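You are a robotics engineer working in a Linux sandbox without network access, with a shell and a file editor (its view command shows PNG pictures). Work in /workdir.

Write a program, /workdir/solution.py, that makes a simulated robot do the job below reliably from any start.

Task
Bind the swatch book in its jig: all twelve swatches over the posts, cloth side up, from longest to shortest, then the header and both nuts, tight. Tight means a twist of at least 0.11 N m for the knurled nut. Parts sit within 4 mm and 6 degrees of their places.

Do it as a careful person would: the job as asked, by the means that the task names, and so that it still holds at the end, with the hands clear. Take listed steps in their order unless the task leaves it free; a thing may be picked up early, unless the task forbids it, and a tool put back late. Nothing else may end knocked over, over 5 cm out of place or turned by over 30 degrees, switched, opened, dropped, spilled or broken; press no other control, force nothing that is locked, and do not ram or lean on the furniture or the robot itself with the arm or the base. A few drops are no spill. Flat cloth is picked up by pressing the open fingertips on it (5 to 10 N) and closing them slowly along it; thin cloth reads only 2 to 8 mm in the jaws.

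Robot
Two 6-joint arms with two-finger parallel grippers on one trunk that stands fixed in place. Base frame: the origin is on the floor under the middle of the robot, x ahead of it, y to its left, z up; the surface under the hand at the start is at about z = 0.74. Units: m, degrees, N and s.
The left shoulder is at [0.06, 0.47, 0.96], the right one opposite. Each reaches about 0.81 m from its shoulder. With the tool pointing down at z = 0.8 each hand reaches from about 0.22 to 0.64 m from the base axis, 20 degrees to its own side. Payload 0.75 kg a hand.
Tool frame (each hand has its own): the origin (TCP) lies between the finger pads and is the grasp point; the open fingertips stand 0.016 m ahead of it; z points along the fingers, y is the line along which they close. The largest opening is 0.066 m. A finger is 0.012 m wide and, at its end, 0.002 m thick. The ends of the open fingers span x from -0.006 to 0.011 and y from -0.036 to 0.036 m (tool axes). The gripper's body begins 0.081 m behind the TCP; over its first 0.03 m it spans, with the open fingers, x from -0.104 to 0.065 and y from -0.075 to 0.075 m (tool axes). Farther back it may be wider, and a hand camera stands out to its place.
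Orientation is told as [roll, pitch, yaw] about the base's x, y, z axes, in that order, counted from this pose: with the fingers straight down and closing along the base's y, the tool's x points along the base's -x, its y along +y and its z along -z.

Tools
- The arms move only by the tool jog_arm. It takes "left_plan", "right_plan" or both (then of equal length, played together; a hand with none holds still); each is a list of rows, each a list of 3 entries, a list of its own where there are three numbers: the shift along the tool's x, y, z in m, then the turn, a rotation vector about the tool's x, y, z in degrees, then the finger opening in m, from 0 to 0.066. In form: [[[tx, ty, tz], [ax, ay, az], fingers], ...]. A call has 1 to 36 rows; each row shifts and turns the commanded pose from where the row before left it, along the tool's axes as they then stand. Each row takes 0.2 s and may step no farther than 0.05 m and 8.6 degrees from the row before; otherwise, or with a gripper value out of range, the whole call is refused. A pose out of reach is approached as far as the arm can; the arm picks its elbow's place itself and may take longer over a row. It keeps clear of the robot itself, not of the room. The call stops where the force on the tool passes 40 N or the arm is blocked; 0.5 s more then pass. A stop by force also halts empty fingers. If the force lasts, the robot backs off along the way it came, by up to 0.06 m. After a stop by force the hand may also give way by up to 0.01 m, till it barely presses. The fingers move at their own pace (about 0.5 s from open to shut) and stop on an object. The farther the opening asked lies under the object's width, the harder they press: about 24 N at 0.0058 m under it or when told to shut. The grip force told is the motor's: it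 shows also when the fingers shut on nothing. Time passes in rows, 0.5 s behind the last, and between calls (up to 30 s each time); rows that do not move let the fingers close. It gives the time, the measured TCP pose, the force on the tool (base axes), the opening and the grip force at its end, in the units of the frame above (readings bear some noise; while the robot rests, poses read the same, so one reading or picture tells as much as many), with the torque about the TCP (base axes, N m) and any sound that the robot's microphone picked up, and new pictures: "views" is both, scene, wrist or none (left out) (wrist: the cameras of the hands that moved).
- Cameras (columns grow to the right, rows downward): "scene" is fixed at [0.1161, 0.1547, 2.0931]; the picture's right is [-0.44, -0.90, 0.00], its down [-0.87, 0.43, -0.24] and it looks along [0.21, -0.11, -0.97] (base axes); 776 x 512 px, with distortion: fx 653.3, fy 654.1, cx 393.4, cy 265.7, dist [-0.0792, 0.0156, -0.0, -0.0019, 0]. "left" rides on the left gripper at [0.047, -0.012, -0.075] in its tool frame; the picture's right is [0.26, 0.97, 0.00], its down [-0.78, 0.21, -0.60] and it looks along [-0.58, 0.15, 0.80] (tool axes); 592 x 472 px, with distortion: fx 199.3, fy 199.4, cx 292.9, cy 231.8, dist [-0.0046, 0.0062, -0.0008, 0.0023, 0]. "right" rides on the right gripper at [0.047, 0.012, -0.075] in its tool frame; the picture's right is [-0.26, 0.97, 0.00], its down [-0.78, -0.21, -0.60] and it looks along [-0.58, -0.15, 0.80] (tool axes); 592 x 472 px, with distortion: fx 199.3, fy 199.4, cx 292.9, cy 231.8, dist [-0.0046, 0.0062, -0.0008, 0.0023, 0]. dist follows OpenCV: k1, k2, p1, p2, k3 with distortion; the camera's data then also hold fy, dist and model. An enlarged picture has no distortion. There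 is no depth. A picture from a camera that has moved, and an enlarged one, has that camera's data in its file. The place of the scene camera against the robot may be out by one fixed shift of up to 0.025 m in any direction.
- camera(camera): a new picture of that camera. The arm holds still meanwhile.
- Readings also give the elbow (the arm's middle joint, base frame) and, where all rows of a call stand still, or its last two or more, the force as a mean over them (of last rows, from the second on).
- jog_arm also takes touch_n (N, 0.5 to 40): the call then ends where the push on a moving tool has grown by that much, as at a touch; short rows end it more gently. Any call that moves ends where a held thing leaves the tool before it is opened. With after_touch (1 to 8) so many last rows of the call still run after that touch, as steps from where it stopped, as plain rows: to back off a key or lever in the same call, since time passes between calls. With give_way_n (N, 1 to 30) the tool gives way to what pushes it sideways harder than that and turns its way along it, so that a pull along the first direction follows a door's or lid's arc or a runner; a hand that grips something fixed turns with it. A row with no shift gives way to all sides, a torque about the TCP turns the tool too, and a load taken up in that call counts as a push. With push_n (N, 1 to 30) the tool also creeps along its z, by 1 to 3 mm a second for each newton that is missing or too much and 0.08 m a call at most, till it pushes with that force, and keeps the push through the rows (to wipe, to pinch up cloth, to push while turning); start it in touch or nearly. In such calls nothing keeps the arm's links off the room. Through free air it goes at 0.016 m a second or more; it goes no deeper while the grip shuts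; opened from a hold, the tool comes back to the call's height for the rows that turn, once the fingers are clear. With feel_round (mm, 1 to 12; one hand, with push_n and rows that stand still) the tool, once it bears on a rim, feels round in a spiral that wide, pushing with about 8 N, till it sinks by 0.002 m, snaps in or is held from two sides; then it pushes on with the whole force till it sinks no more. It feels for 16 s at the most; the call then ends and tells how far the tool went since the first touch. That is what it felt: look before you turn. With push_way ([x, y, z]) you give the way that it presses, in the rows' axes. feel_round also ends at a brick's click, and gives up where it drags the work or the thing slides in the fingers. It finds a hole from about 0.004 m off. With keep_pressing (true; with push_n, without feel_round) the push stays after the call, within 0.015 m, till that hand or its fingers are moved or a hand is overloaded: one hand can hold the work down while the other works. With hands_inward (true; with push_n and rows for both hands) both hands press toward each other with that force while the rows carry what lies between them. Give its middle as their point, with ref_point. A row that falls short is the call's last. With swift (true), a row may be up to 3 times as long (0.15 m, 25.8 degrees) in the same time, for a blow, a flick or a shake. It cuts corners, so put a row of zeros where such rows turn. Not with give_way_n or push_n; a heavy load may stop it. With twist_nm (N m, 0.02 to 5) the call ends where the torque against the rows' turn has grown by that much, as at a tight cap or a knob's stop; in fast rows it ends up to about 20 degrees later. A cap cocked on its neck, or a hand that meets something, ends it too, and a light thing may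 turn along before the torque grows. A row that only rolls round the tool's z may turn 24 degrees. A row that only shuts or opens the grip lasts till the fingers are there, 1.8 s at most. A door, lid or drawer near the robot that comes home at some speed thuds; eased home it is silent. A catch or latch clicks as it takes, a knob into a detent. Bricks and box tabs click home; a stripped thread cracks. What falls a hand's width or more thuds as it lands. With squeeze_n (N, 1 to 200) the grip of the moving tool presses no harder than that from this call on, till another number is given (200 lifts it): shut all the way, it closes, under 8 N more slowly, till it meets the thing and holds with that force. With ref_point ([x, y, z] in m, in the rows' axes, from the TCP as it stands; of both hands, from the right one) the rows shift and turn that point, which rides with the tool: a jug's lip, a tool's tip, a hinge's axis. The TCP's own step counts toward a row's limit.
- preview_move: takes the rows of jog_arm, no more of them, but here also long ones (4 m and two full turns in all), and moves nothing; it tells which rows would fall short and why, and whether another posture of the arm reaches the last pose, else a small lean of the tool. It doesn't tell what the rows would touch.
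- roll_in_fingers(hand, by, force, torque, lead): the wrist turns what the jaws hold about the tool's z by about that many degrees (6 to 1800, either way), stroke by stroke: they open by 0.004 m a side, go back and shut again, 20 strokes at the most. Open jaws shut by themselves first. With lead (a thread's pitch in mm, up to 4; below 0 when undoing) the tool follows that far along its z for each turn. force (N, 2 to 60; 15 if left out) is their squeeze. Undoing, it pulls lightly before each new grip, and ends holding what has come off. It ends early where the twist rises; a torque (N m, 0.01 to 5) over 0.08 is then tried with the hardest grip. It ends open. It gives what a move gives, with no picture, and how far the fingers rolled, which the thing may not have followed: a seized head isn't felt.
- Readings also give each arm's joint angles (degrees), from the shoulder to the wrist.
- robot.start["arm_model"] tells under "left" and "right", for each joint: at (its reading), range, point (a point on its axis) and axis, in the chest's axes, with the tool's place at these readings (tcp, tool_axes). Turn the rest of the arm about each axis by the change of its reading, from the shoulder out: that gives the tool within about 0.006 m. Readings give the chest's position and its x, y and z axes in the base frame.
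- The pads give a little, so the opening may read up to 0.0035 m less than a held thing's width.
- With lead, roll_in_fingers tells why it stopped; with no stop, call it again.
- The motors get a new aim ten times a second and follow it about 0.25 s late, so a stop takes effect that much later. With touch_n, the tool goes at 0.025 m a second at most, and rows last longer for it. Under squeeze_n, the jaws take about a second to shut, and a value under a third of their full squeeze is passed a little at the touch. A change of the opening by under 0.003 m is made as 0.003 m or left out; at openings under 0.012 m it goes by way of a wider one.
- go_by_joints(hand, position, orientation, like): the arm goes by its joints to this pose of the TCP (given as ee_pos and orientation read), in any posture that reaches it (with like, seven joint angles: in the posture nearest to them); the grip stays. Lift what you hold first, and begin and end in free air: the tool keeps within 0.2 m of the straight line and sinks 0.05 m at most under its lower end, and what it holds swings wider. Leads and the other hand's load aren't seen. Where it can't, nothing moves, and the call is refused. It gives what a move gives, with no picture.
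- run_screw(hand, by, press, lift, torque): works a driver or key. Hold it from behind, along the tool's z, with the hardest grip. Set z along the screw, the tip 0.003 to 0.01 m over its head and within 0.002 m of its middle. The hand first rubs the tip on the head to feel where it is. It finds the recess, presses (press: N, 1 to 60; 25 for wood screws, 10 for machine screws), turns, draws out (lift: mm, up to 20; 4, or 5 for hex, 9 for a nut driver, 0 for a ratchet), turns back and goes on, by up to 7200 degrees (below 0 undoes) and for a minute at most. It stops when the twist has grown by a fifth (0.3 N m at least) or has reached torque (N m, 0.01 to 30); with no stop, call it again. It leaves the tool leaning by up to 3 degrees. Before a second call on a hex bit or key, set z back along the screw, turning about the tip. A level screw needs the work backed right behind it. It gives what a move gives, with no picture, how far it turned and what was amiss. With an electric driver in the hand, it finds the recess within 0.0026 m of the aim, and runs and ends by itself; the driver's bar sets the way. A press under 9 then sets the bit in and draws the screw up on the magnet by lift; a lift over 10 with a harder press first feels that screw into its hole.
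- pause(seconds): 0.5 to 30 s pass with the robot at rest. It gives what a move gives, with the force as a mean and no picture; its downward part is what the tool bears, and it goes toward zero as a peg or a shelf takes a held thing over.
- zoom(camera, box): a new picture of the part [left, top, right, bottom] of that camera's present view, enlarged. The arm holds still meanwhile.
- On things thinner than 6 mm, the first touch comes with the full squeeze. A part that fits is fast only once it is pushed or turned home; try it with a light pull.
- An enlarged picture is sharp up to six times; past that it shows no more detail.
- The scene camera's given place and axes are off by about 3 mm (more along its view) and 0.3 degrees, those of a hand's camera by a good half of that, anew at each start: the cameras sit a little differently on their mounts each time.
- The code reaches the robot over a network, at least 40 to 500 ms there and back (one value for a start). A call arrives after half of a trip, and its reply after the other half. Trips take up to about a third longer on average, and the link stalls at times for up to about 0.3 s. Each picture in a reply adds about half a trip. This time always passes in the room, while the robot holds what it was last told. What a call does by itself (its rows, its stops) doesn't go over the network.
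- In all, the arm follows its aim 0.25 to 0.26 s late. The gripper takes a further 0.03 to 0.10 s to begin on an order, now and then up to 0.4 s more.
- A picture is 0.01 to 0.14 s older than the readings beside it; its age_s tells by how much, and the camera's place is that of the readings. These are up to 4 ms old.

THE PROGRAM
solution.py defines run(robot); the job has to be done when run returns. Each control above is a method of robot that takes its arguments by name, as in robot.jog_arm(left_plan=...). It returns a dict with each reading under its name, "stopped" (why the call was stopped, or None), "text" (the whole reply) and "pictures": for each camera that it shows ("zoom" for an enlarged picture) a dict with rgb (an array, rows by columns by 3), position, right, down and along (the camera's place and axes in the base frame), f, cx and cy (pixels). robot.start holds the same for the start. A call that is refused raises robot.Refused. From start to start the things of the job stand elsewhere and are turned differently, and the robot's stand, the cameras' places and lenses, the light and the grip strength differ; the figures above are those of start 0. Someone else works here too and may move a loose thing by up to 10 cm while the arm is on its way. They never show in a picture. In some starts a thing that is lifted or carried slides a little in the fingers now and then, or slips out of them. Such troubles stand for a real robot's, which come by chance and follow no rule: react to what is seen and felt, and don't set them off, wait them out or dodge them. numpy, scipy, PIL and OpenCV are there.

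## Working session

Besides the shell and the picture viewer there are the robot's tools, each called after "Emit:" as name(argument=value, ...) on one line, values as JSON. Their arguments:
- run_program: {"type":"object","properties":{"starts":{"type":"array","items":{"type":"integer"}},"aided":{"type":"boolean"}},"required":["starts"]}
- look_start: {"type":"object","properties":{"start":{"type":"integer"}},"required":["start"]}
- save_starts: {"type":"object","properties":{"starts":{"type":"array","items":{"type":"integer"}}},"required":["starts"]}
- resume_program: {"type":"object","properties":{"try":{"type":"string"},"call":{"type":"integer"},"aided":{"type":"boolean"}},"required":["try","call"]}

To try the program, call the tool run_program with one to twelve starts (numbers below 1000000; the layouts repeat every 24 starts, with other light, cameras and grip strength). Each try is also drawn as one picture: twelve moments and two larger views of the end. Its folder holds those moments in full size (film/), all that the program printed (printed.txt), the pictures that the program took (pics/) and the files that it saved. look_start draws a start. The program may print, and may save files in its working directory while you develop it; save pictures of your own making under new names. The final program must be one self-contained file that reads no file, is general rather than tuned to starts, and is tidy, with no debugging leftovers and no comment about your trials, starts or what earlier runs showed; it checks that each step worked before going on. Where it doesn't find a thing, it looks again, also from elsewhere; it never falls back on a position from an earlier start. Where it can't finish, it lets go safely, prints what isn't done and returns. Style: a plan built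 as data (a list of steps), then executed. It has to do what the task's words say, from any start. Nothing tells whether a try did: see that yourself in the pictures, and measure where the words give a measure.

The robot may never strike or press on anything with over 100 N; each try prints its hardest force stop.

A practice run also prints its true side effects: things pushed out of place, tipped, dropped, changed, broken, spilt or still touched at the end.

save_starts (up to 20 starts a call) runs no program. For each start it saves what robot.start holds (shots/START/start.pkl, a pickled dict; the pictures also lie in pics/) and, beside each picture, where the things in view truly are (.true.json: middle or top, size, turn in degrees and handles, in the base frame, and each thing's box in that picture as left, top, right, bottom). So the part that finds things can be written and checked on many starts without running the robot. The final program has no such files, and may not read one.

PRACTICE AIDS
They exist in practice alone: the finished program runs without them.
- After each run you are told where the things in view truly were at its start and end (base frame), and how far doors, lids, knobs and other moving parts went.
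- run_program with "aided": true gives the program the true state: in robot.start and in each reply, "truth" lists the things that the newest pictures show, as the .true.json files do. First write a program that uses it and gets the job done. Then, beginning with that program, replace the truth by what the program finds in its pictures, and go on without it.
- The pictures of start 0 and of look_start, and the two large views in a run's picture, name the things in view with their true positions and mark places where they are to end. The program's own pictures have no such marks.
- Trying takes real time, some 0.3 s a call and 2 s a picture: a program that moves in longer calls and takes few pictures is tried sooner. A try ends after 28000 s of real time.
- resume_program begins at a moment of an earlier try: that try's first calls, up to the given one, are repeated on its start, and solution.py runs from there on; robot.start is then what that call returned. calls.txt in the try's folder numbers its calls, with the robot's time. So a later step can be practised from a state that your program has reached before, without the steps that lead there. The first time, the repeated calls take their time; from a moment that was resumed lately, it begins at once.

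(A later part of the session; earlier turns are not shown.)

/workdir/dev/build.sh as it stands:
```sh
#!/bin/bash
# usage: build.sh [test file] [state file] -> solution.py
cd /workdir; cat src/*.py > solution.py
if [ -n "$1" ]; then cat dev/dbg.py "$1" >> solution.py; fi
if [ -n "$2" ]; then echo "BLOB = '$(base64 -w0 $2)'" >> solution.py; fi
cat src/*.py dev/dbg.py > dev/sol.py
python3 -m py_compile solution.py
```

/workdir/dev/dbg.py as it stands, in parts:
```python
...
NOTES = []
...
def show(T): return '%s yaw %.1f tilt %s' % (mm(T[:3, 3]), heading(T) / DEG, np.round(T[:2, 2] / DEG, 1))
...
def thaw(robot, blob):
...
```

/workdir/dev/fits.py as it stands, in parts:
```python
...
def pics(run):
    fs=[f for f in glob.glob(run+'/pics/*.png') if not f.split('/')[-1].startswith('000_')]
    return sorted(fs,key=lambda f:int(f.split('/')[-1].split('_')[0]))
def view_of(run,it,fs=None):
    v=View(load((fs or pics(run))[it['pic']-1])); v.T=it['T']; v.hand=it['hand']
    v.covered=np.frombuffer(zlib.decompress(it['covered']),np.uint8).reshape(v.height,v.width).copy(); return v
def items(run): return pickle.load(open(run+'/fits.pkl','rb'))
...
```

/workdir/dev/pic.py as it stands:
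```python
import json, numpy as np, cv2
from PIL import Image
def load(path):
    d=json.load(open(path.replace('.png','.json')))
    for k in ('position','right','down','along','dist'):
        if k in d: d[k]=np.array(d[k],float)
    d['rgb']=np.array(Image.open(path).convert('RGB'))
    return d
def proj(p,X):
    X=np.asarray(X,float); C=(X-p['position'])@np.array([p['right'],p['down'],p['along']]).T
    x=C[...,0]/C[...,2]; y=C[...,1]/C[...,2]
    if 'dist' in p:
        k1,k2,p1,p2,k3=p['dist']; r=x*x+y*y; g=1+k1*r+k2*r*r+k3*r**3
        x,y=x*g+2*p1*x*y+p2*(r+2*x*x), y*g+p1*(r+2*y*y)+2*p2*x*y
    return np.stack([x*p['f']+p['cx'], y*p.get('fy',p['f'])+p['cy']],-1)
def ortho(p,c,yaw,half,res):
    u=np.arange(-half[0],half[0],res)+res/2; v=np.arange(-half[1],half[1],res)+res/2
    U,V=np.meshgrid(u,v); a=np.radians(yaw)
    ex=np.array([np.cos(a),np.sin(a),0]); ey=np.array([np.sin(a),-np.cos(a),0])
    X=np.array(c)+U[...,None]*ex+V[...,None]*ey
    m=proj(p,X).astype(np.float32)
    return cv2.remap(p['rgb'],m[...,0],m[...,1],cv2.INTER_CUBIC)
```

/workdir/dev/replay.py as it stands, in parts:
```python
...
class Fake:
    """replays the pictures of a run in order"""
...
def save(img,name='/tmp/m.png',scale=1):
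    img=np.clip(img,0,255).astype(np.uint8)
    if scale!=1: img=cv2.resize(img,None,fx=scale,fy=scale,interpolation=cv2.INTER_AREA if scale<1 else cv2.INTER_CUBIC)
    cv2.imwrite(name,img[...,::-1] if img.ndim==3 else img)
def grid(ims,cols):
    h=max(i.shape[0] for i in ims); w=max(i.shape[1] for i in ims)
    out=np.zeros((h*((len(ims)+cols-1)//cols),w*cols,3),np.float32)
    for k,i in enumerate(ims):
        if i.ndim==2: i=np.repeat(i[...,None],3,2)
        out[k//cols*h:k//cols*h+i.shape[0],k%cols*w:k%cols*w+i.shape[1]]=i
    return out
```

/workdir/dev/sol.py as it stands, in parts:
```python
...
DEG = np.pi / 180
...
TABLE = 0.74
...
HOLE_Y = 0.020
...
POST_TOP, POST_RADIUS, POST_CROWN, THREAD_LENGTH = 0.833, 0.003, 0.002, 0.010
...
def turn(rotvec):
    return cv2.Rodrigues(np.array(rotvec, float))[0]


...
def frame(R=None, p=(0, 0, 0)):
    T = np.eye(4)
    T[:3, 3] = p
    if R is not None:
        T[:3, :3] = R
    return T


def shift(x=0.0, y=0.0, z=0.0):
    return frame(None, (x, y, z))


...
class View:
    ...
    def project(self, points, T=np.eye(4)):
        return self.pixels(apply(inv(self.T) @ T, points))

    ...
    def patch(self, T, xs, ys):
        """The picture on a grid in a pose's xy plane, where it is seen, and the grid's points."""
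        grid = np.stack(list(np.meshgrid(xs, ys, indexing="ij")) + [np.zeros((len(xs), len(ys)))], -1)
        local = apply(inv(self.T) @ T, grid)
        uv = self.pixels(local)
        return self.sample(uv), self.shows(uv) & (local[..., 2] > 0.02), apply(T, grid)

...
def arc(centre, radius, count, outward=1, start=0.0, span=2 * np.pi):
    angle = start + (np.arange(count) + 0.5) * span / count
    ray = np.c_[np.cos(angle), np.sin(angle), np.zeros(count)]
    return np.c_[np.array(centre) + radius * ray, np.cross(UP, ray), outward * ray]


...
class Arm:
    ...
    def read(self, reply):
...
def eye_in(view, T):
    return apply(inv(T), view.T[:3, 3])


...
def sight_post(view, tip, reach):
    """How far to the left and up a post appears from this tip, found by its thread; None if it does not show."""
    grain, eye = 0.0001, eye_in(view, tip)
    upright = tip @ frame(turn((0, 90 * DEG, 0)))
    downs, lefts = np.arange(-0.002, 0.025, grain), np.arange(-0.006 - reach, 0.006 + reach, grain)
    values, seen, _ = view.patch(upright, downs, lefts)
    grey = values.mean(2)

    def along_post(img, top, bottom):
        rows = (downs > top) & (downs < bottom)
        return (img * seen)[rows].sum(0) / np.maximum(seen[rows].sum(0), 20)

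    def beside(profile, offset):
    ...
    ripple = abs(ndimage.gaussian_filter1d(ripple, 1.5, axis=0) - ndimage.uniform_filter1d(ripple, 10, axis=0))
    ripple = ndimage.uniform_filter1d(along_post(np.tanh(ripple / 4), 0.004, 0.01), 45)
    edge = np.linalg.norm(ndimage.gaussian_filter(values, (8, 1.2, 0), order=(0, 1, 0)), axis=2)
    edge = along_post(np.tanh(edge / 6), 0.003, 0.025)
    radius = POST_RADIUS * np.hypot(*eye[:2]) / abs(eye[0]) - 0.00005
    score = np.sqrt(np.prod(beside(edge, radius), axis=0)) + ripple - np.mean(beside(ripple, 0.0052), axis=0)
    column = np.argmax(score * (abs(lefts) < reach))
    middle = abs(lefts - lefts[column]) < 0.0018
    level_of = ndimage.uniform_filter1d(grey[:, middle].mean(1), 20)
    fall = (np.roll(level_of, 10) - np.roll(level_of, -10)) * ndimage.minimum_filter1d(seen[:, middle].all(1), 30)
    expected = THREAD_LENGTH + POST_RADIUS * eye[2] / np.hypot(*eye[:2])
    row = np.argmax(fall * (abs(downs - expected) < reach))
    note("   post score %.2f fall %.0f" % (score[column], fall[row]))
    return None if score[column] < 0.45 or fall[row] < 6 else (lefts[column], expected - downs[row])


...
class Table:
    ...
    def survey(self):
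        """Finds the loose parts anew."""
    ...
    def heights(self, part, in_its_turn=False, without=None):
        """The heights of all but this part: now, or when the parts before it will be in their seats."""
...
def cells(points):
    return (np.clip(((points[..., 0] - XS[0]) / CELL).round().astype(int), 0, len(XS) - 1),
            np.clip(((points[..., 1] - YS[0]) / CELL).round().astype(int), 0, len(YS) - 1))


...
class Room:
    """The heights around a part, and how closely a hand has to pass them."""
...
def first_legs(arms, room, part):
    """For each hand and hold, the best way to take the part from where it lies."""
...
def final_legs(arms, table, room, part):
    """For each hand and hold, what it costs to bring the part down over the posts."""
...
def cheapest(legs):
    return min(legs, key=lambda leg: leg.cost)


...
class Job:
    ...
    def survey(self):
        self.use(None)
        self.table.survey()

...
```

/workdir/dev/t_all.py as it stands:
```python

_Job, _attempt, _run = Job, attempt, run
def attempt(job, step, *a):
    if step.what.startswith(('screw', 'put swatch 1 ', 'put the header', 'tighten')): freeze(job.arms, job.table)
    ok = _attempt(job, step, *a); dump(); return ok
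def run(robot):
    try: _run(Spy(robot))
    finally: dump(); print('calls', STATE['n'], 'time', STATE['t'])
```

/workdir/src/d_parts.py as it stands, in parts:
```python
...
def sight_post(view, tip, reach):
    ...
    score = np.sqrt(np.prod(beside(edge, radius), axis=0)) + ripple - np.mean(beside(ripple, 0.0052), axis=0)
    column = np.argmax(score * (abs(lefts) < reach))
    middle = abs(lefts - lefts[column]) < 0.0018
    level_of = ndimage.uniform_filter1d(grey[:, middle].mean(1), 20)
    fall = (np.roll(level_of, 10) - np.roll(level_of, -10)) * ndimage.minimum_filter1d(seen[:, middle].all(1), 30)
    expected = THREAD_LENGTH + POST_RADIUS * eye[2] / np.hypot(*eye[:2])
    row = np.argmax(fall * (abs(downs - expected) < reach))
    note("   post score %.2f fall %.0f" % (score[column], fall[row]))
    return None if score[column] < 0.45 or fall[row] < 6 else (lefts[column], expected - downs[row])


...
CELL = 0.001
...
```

View /workdir/runs/027_start54/film.png

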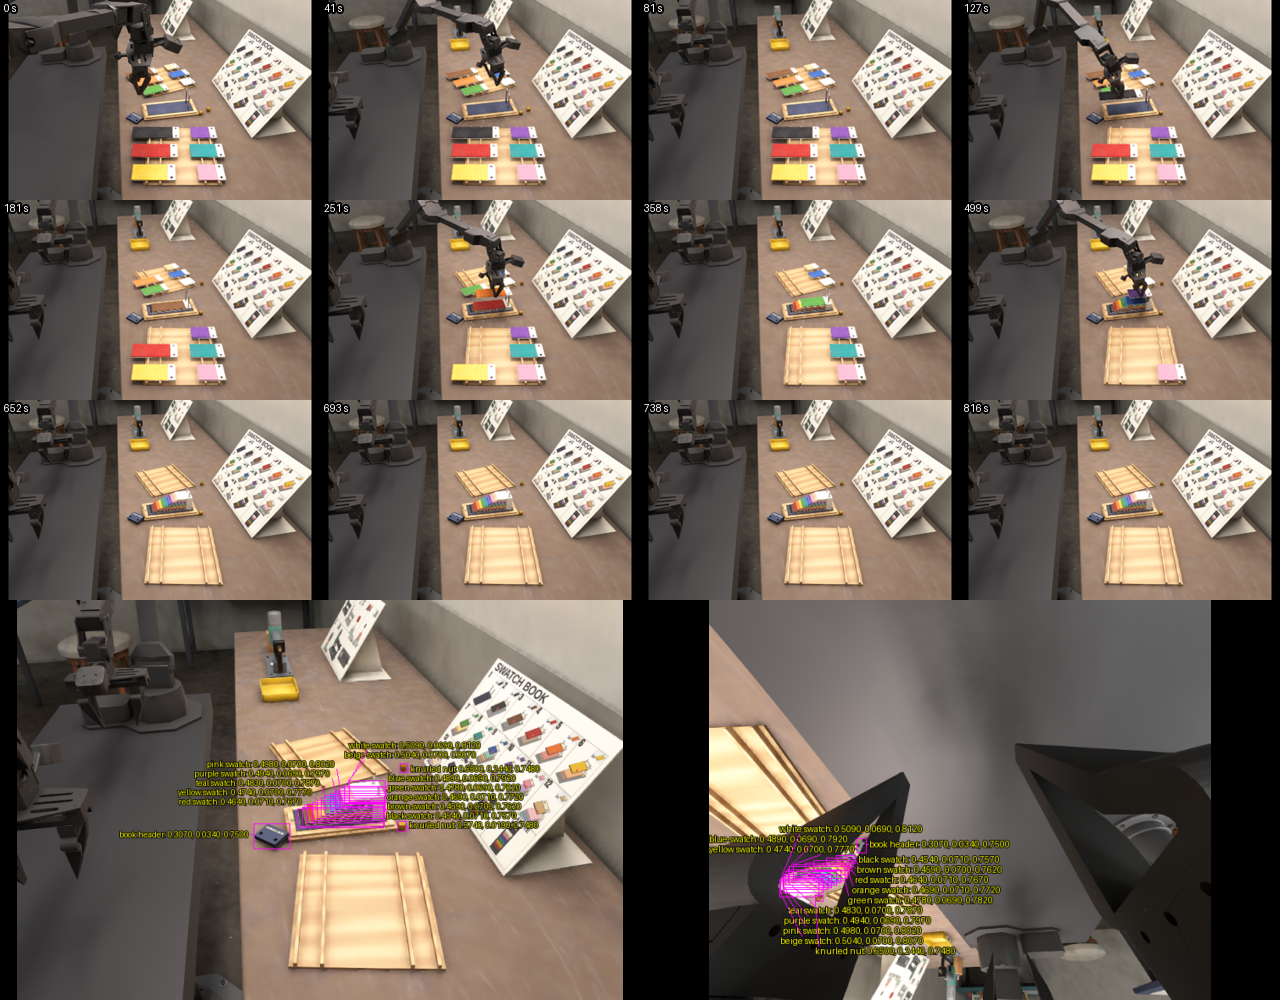

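```bash
cd /workdir; cat dev/fits.py; sed -n 1,6p dev/replay.py; python3 - <<'EOF'
import sys; sys.path.insert(0,'/workdir/dev')
from replay import *
for s in (54,51):
    F=pickle.load(open(f'runs/027_start{s}/fits.pkl','rb'))
    print([(f['n'],f['pic'],f['result'] is not None) for f in F if f['name']=='fit_posts'])
EOF
ls runs/027_start54/pics | tail -3; ls runs/027_start54
```

```text
import sys; sys.path.insert(0,'/workdir/dev')
from replay import *
import zlib, sol
def pics(run):
    fs=[f for f in glob.glob(run+'/pics/*.png') if not f.split('/')[-1].startswith('000_')]
    return sorted(fs,key=lambda f:int(f.split('/')[-1].split('_')[0]))
def view_of(run,it,fs=None):
    v=View(load((fs or pics(run))[it['pic']-1])); v.T=it['T']; v.hand=it['hand']
    v.covered=np.frombuffer(zlib.decompress(it['covered']),np.uint8).reshape(v.height,v.width).copy(); return v
def items(run): return pickle.load(open(run+'/fits.pkl','rb'))
def draw(v,part,Ts,scale=1):
    img=cv2.resize(v.img*(1-.3*v.covered[...,None]),None,fx=scale,fy=scale,interpolation=cv2.INTER_CUBIC)
    for T,c in zip(Ts,[(0,255,0),(255,0,0),(0,255,255)]):
        for e,_,_ in edges_of(v,part,T)(T):
            for u in v.project(e[:,:3],T): cv2.circle(img,tuple(np.clip((u+.5)*scale,-999,9999).astype(int).tolist()),1,c,-1)
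    return img
import sys, glob, json, pickle
sys.path.insert(0,'/workdir/dev')
from pic import load
from sol import *
np.set_printoptions(precision=2, suppress=True, linewidth=200)
class Fake:
[(80, 41, True), (108, 52, True), (154, 68, True), (181, 79, True), (223, 94, True), (252, 105, True), (294, 120, True), (320, 130, True), (361, 144, True), (404, 159, True), (428, 168, True), (449, 176, True), (472, 184, False)]
[(81, 41, True), (110, 52, True), (155, 68, True), (184, 79, True), (236, 101, True), (263, 111, True), (308, 127, True), (335, 137, True), (376, 151, True), (417, 165, True), (438, 173, True), (463, 182, True), (485, 190, False)]
635_left.png
637_left.json
637_left.png
calls.txt
film
film.png
fits.pkl
log.pkl
notes.txt
pics
printed.txt
solution.py
state_461.bin
state_69.bin
```

```bash
cd /workdir; cat > /tmp/t2.py <<'EOF'
import sys; sys.path.insert(0,'/workdir/dev')
from fits import *
ims=[]
for s in (54,51,53,65):
    run=f'/workdir/runs/027_start{s}'
    it=[f for f in items(run) if f['name']=='fit_posts'][-1]
    v=view_of(run,it); posts=it['part']
    img=v.img*(1-.2*v.covered[...,None]); img=np.ascontiguousarray(img)
    for y in (-HOLE_Y,HOLE_Y):
        for z in (0,-.01):
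            for u in v.project(arc((0,y,z),.003,12)[:,:3],posts): cv2.circle(img,tuple(u.round().astype(int).tolist()),1,(255,0,0),-1)
    ims.append(img)
    NOTES.clear()
    for y in (-HOLE_Y,HOLE_Y): print(s,sight_post(v,posts@shift(y=y),.004))
save(grid(ims,2))
EOF
python3 /tmp/t2.py
```

```text
54 (np.float64(-0.00010000000000006011), np.float64(0.0017675503953993917))
54 (np.float64(-0.0003000000000000589), np.float64(-0.0039023333505093082))
51 (np.float64(0.00029999999999993747), np.float64(0.002175190067231431))
51 None
53 (np.float64(0.0009999999999999332), np.float64(0.0010934271884746292))
53 (np.float64(0.0007999999999999344), np.float64(0.002154641882256867))
65 (np.float64(-0.0006000000000000571), np.float64(0.0014705697701593405))
65 (np.float64(-0.0005000000000000577), np.float64(0.0014357075986294026))
```

View /tmp/m.png

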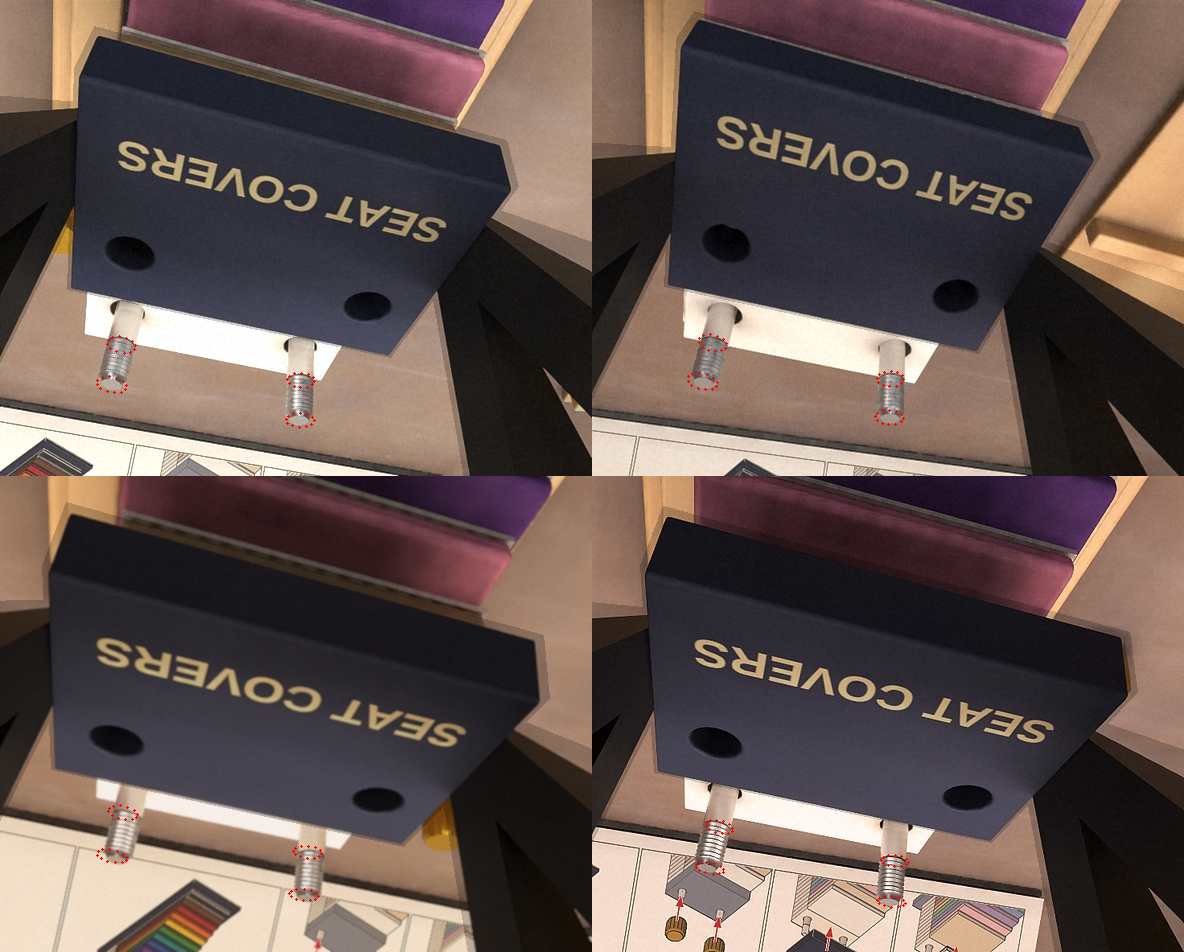

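```bash
cd /workdir; cat > /tmp/t2.py <<'EOF'
import sys; sys.path.insert(0,'/workdir/dev')
from fits import *
ims=[]
for run in ['027_start54','027_start51','027_start53','027_start65']:
    run='/workdir/runs/'+run; fs=pics(run)
    for it in [f for f in items(run) if f['name']=='fit_posts']:
        v=view_of(run,it,fs); posts=it['part']
        tip=posts@shift(y=HOLE_Y); eye=eye_in(v,tip)
        up=tip@frame(turn((0,90*DEG,0)))
        vals,seen,_=v.patch(up,np.arange(-.008,.024,.00012),np.arange(-.0055,.0055,.00012))
        e=THREAD_LENGTH+POST_RADIUS*eye[2]/np.hypot(*eye[:2])
        vals=vals*(1-.3*~seen[...,None]); vals[int((e+.008)/.00012),:12]=(255,0,0); vals[int(.008/.00012),:12]=(0,255,0)
        ims.append(vals)
save(grid(ims,13))
EOF
python3 /tmp/t2.py
```

```text
(no output)
```

View /tmp/m.png

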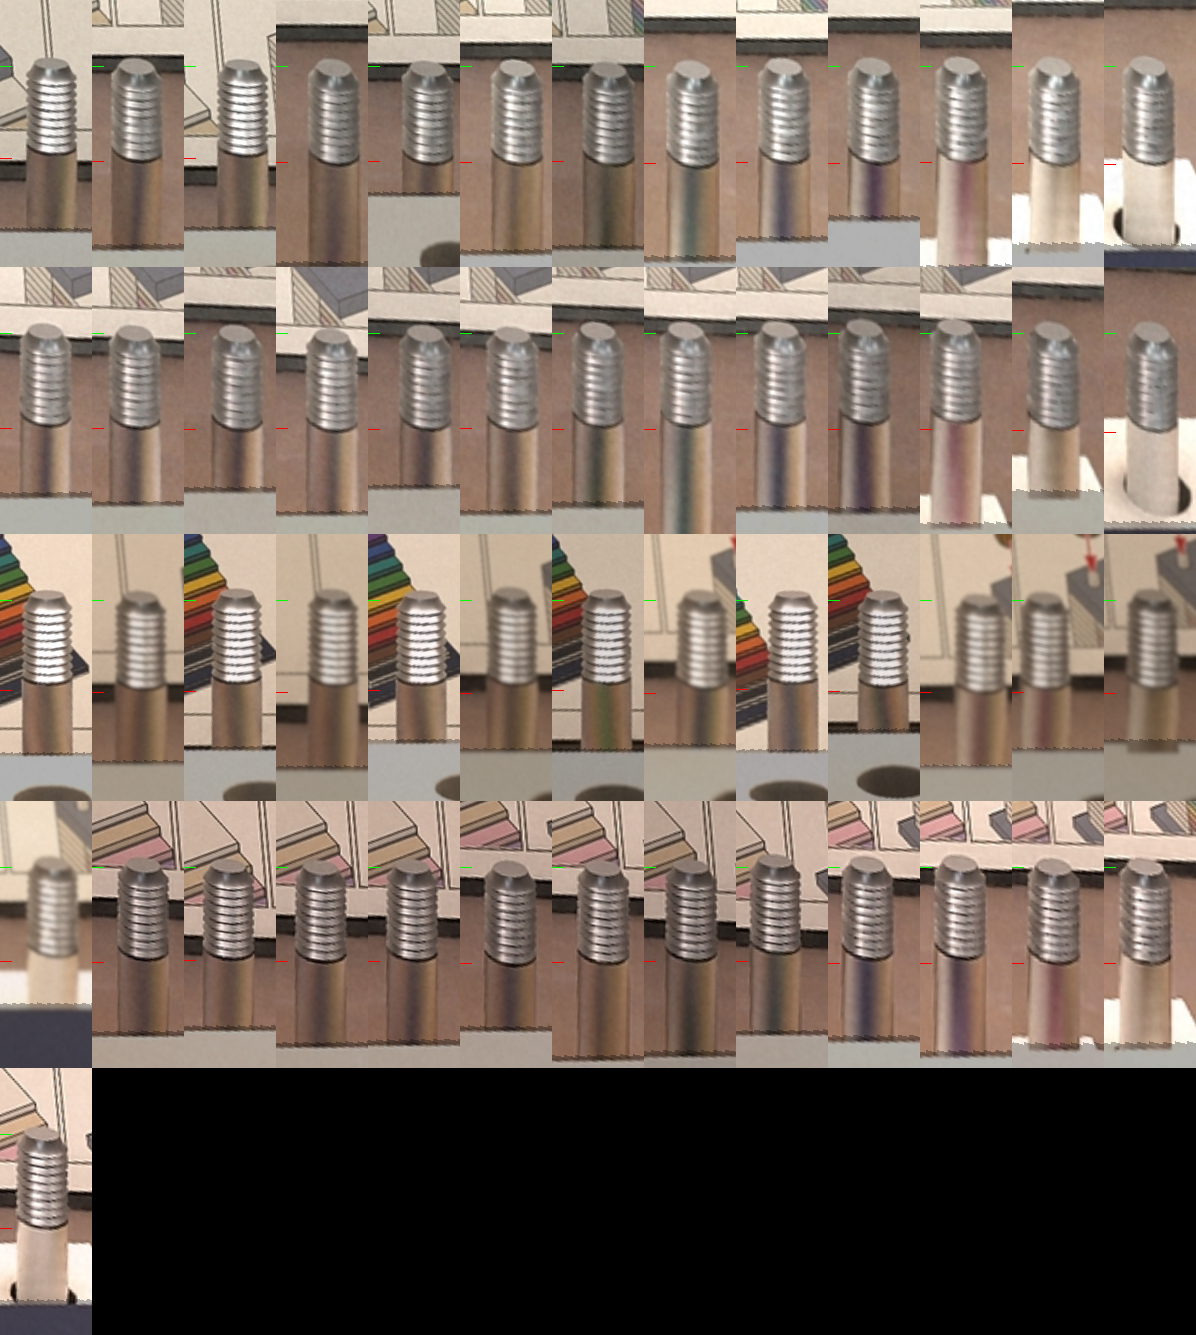

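```bash
cd /workdir; cp dev/sol.py /tmp/sol_old.py; python3 - <<'EOF'
def sub(path, old, new, count=1):
    s = open(path).read()
    assert s.count(old) >= 1, (path, old)
    open(path, 'w').write(s.replace(old, new, count))
sub('src/d_parts.py', '''    level_of = ndimage.uniform_filter1d(grey[:, middle].mean(1), 20)
    fall = (np.roll(level_of, 10) - np.roll(level_of, -10)) * ndimage.minimum_filter1d(seen[:, middle].all(1), 30)
''', '''    shade = ndimage.uniform_filter1d(values[:, middle].mean(1), 20, axis=0)
    rough = ndimage.uniform_filter1d(abs(ndimage.gaussian_filter(grey, (1.2, 3), order=(1, 0)))[:, middle].mean(1), 20)
    step = np.linalg.norm(np.roll(shade, 10, axis=0) - np.roll(shade, -10, axis=0), axis=1) / np.sqrt(3)
    fall = (step + 4 * np.roll(rough, 8) - 12 * np.roll(rough, -14)) * ndimage.minimum_filter1d(seen[:, middle].all(1), 30)
''')
sub('src/d_parts.py', "downs, lefts = np.arange(-0.002, 0.025, grain)", "downs, lefts = np.arange(-0.002, 0.025, grain)")
EOF
dev/build.sh dev/t_all.py; cat > /tmp/t2.py <<'EOF'
import sys; sys.path.insert(0,'/workdir/dev'); sys.path.insert(0,'/tmp')
from fits import *
import sol_old
for run in ['027_start54','027_start51','027_start53','027_start65','016_start0','016_start3']:
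    run='/workdir/runs/'+run; fs=pics(run); print(run)
    for it in [f for f in items(run) if f['name']=='fit_posts']:
        v=view_of(run,it,fs); posts=it['part']; o=[]
        for y in (-HOLE_Y,HOLE_Y):
            NOTES.clear()
            a,b=sol_old.sight_post(v,posts@shift(y=y),.004),sight_post(v,posts@shift(y=y),.004)
            o.append('%s %s f%s'%('%.1f'%(a[1]*1e3) if a else None,'%.1f'%(b[1]*1e3) if b else None,NOTES[0].split()[-1]))
        print(' | '.join(o),end=' ;; ')
    print()
EOF
python3 /tmp/t2.py
```

```text
/workdir/runs/027_start54
0.6 0.5 f172 | 0.7 0.7 f153 ;; 0.2 0.1 f92 | 0.4 0.2 f87 ;; 0.4 0.4 f175 | 0.5 0.5 f149 ;; 0.1 -0.1 f75 | 0.1 -0.1 f65 ;; -0.1 -0.2 f94 | 0.1 -0.1 f82 ;; -0.1 -0.3 f88 | 0.1 -0.1 f77 ;; -0.3 -0.4 f83 | -0.1 -0.2 f73 ;; -0.4 -0.7 f73 | -0.1 -0.3 f74 ;; 0.0 -0.1 f87 | 0.3 0.1 f85 ;; -0.1 -0.1 f74 | 0.4 0.2 f72 ;; 0.2 -0.0 f60 | 0.4 0.3 f49 ;; 0.2 -0.2 f36 | 0.8 -0.4 f39 ;; 1.8 -0.4 f88 | -3.9 -0.2 f94 ;; 
/workdir/runs/027_start51
0.6 0.4 f85 | 0.7 0.4 f74 ;; 0.3 0.1 f88 | 0.4 0.2 f73 ;; 0.4 0.2 f64 | 0.3 0.1 f59 ;; -0.1 -0.2 f86 | 0.0 -0.3 f70 ;; 0.3 0.0 f68 | 0.3 0.1 f67 ;; 0.1 -0.1 f73 | 0.2 -0.1 f68 ;; 0.6 0.4 f64 | 0.7 0.5 f60 ;; 0.5 0.4 f68 | 0.8 0.5 f59 ;; 0.7 0.5 f66 | 0.9 0.7 f57 ;; 0.8 0.7 f64 | 1.1 0.9 f54 ;; 1.0 0.9 f62 | 1.2 1.0 f47 ;; 0.6 0.4 f36 | 0.7 0.3 f31 ;; 2.2 -0.0 f71 | None -0.2 f64 ;; 
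/workdir/runs/027_start53
1.0 0.9 f178 | 1.0 0.9 f168 ;; 0.6 0.6 f126 | 0.7 0.6 f100 ;; 1.2 1.2 f170 | 1.1 1.1 f163 ;; 1.0 1.0 f124 | 1.0 1.0 f104 ;; 0.9 0.9 f175 | 0.9 0.9 f162 ;; 1.1 1.1 f117 | 1.2 1.2 f86 ;; 1.0 1.0 f149 | 1.0 1.0 f142 ;; 0.8 0.8 f112 | 0.8 0.7 f96 ;; 0.8 0.9 f157 | 0.9 0.9 f153 ;; 0.8 0.8 f159 | 0.8 0.7 f155 ;; 0.1 0.1 f112 | 0.3 0.2 f72 ;; 0.7 0.6 f97 | 0.8 0.7 f65 ;; 0.9 0.9 f75 | 0.9 0.8 f55 ;; 1.1 0.3 f28 | 2.2 0.3 f49 ;; 
/workdir/runs/027_start65
0.7 0.5 f95 | 0.7 0.5 f79 ;; 0.3 0.2 f124 | 0.5 0.3 f97 ;; 0.1 0.0 f98 | 0.3 0.1 f88 ;; 0.3 0.1 f100 | 0.4 0.3 f90 ;; -0.0 -0.2 f73 | 0.0 -0.2 f70 ;; 0.1 -0.1 f86 | 0.2 -0.0 f82 ;; 0.2 0.1 f103 | 0.5 0.3 f76 ;; 1.1 1.0 f121 | 1.2 1.0 f83 ;; 0.7 0.6 f94 | 0.9 0.6 f81 ;; 0.9 0.7 f78 | 1.0 0.7 f77 ;; 0.4 0.2 f67 | 0.4 0.1 f62 ;; 0.5 0.2 f48 | 0.4 0.1 f39 ;; 1.5 -0.2 f62 | 1.4 -0.3 f84 ;; 
/workdir/runs/016_start0
1.0 0.9 f160 | 0.9 0.9 f162 ;; 0.5 0.4 f132 | 0.4 0.4 f111 ;; 0.5 0.4 f162 | 0.5 0.5 f164 ;; 0.1 0.0 f133 | 0.1 0.0 f109 ;; 0.5 0.5 f153 | 0.6 0.6 f156 ;; 0.3 0.3 f146 | 0.3 0.3 f114 ;; 0.6 0.6 f164 | 0.6 0.6 f159 ;; 0.8 0.8 f140 | 0.8 0.7 f102 ;; 1.0 1.0 f154 | 0.9 0.9 f158 ;; 0.5 0.5 f158 | 0.6 0.6 f161 ;; 0.5 0.5 f117 | 0.6 0.5 f78 ;; 1.0 0.9 f112 | 1.0 0.9 f72 ;; 0.9 0.7 f75 | 0.8 0.7 f88 ;; 
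/workdir/runs/016_start3
1.0 0.8 f75 | 1.1 0.9 f61 ;; 1.5 1.4 f104 | 1.3 1.2 f76 ;; -0.4 -0.5 f73 | -0.4 -0.6 f61 ;; 1.8 1.6 f85 | 1.8 1.7 f72 ;; 0.9 0.7 f87 | 0.7 0.5 f57 ;; 1.5 1.4 f73 | 1.7 1.5 f54 ;; 1.0 0.9 f69 | 1.1 0.9 f54 ;; 1.0 0.9 f92 | 1.1 0.9 f60 ;; 1.0 0.9 f83 | 1.0 0.8 f61 ;; 1.2 1.0 f68 | 1.3 1.1 f57 ;; 0.3 0.2 f74 | 0.3 0.1 f65 ;; 0.6 0.4 f52 | 0.7 0.3 f42 ;; 0.5 0.4 f66 | 0.9 0.7 f43 ;; 2.0 0.0 f50 | 2.3 0.3 f66 ;; 
```

```bash
cd /workdir; sed -i 's/fall\[row\] < 6 else/fall[row] < 12 else/' src/d_parts.py; dev/build.sh dev/t_all.py; cat >> dev/fits.py <<'EOF'
def state(run,n):
    import base64
    return thaw(None, base64.b64encode(open(f'{run}/state_{n}.bin','rb').read()))
def heightpic(tb,v,part=None,box=(.2,.72,-.2,.35),scale=1):
    xs,ys=np.arange(box[0],box[1],CELL),np.arange(box[2],box[3],CELL)
    im=v.patch(shift(z=TABLE),xs,ys)[0]; pts=v.patch(shift(z=TABLE),xs,ys)[2]
    h=np.clip((tb.heights(part)[cells(pts)]-TABLE)/.025,0,1)
    im2=im*.6; im2[...,2]+=h*150
    return np.hstack([im[::-1,::-1],im2[::-1,::-1]])
EOF
cat > /tmp/t3.py <<'EOF'
import sys; sys.path.insert(0,'/workdir/dev')
from fits import *
ims=[]
for s,n,first in ((51,474,492),(54,461,479)):
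    run=f'/workdir/runs/027_start{s}'
    arms,tb=state(run,n); print('before',show(tb.header.T), cheapest(first_legs(arms,Room(arms,tb,tb.header),tb.header)).cost)
    tb.robot=Fake(run,first); print(tb.robot.fs[:2]); v=tb.survey()
    print(NOTES); NOTES.clear()
    if tb.header.T is not None: print(show(tb.header.T), cheapest(first_legs(arms,Room(arms,tb,tb.header),tb.header)).cost, cheapest(final_legs(arms,tb,Room(arms,tb,tb.header),tb.header)).cost)
    ims.append(heightpic(tb,v,tb.header,(.22,.7,-.15,.3)))
save(np.vstack(ims),scale=1.2)
EOF
python3 /tmp/t3.py
```

```text
before [293.9 122.3 750. ] yaw -53.8 tilt [ 0. -0.] 0.0
['/workdir/runs/027_start51/pics/492_zoom.png', '/workdir/runs/027_start51/pics/495_zoom.png']
[]
before [300.2  26.5 750. ] yaw -137.5 tilt [-0.   0.1] 0.0
['/workdir/runs/027_start54/pics/481_zoom.png', '/workdir/runs/027_start54/pics/483_zoom.png']
[]/workdir/dev/sol.py:938: RuntimeWarning: divide by zero encountered in divide
  colour = np.median(colours[like_table(colours / colour, slack)], axis=0)
/workdir/dev/sol.py:938: RuntimeWarning: invalid value encountered in divide
  colour = np.median(colours[like_table(colours / colour, slack)], axis=0)
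/workdir/dev/sol.py:930: RuntimeWarning: invalid value encountered in subtract
  return (abs(red - green) < 0.09 * slack) & (abs(blue - green) < 0.13 * slack) & (green > -0.6) & (green < 0.35)
numpy/_core/fromnumeric.py:3860: RuntimeWarning: Mean of empty slice.
  return _methods._mean(a, axis=axis, dtype=dtype,
numpy/_core/_methods.py:136: RuntimeWarning: invalid value encountered in divide
  ret = um.true_divide(
```

View /tmp/m.png

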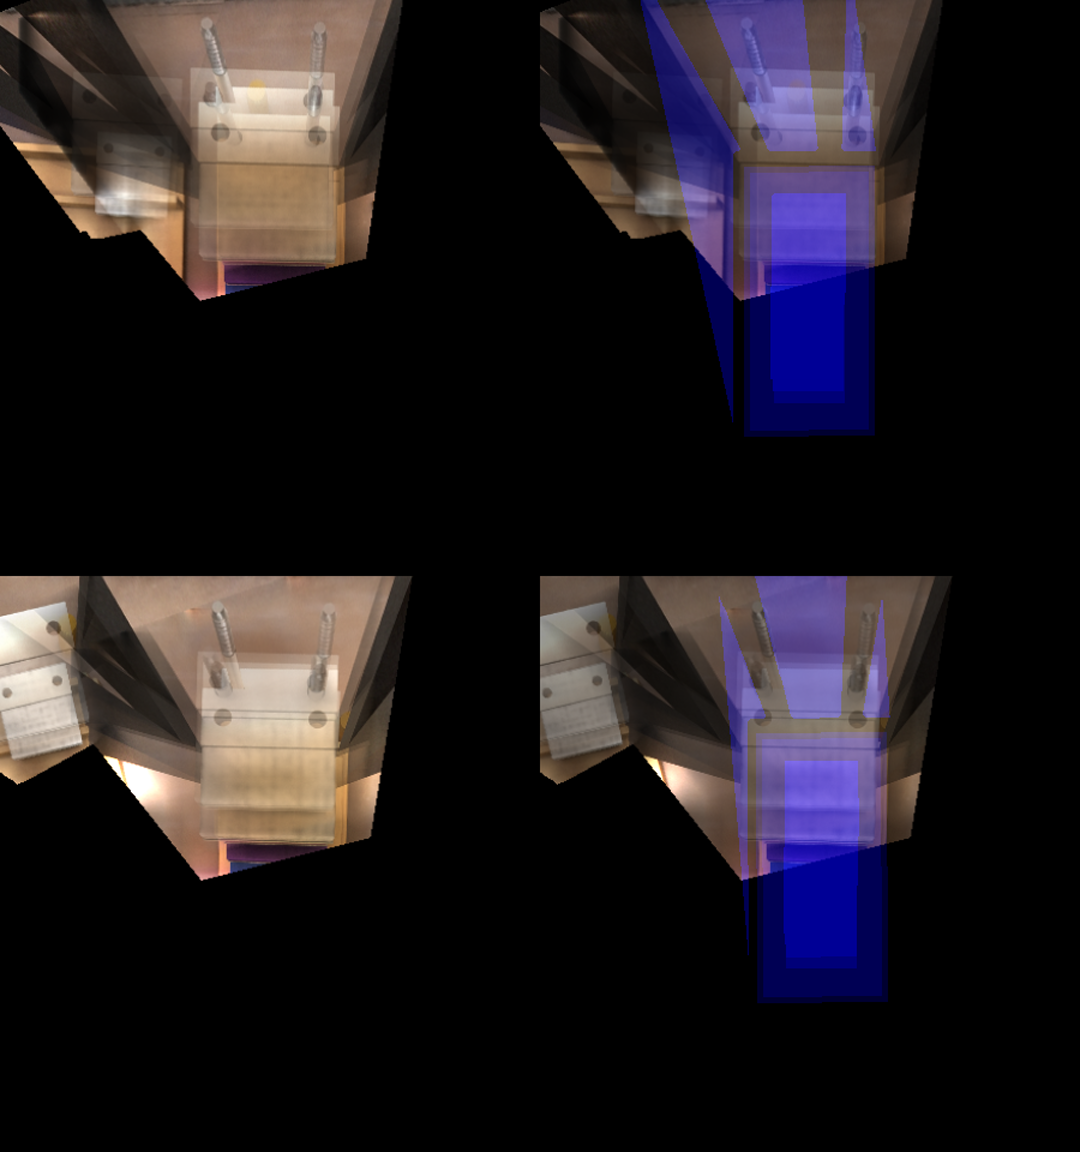

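```bash
cd /workdir; cat >> dev/fits.py <<'EOF'
def surveys(run): return [int(f.split('/')[-1].split('_')[0]) for f in pics(run) if 'scene' in f]
EOF
cat > /tmp/t3.py <<'EOF'
import sys; sys.path.insert(0,'/workdir/dev')
from fits import *
ims=[]
for s,n,k in ((51,474,3),(54,461,2)):
    run=f'/workdir/runs/027_start{s}'; print(surveys(run))
    arms,tb=state(run,n); print('before',show(tb.header.T), cheapest(first_legs(arms,Room(arms,tb,tb.header),tb.header)).cost)
    tb.robot=Fake(run,surveys(run)[k]); v=tb.survey()
    print(NOTES); NOTES.clear()
    if tb.header.T is not None: print(show(tb.header.T), cheapest(first_legs(arms,Room(arms,tb,tb.header),tb.header)).cost, cheapest(final_legs(arms,tb,Room(arms,tb,tb.header),tb.header)).cost)
    ims.append(heightpic(tb,v,tb.header,(.22,.7,-.15,.3)))
save(np.vstack(ims),scale=1.1)
EOF
python3 /tmp/t3.py
```

```text
[3, 59, 250, 536, 543, 550, 557]
before [293.9 122.3 750. ] yaw -53.8 tilt [ 0. -0.] 0.0
[]
[294.2 119.8 750. ] yaw -54.3 tilt [ 0. -0.] 0.0 0.4863924360459736
[3, 59, 524, 531, 554, 561, 583, 590, 612, 619]
before [300.2  26.5 750. ] yaw -137.5 tilt [-0.   0.1] 0.0
[]
```

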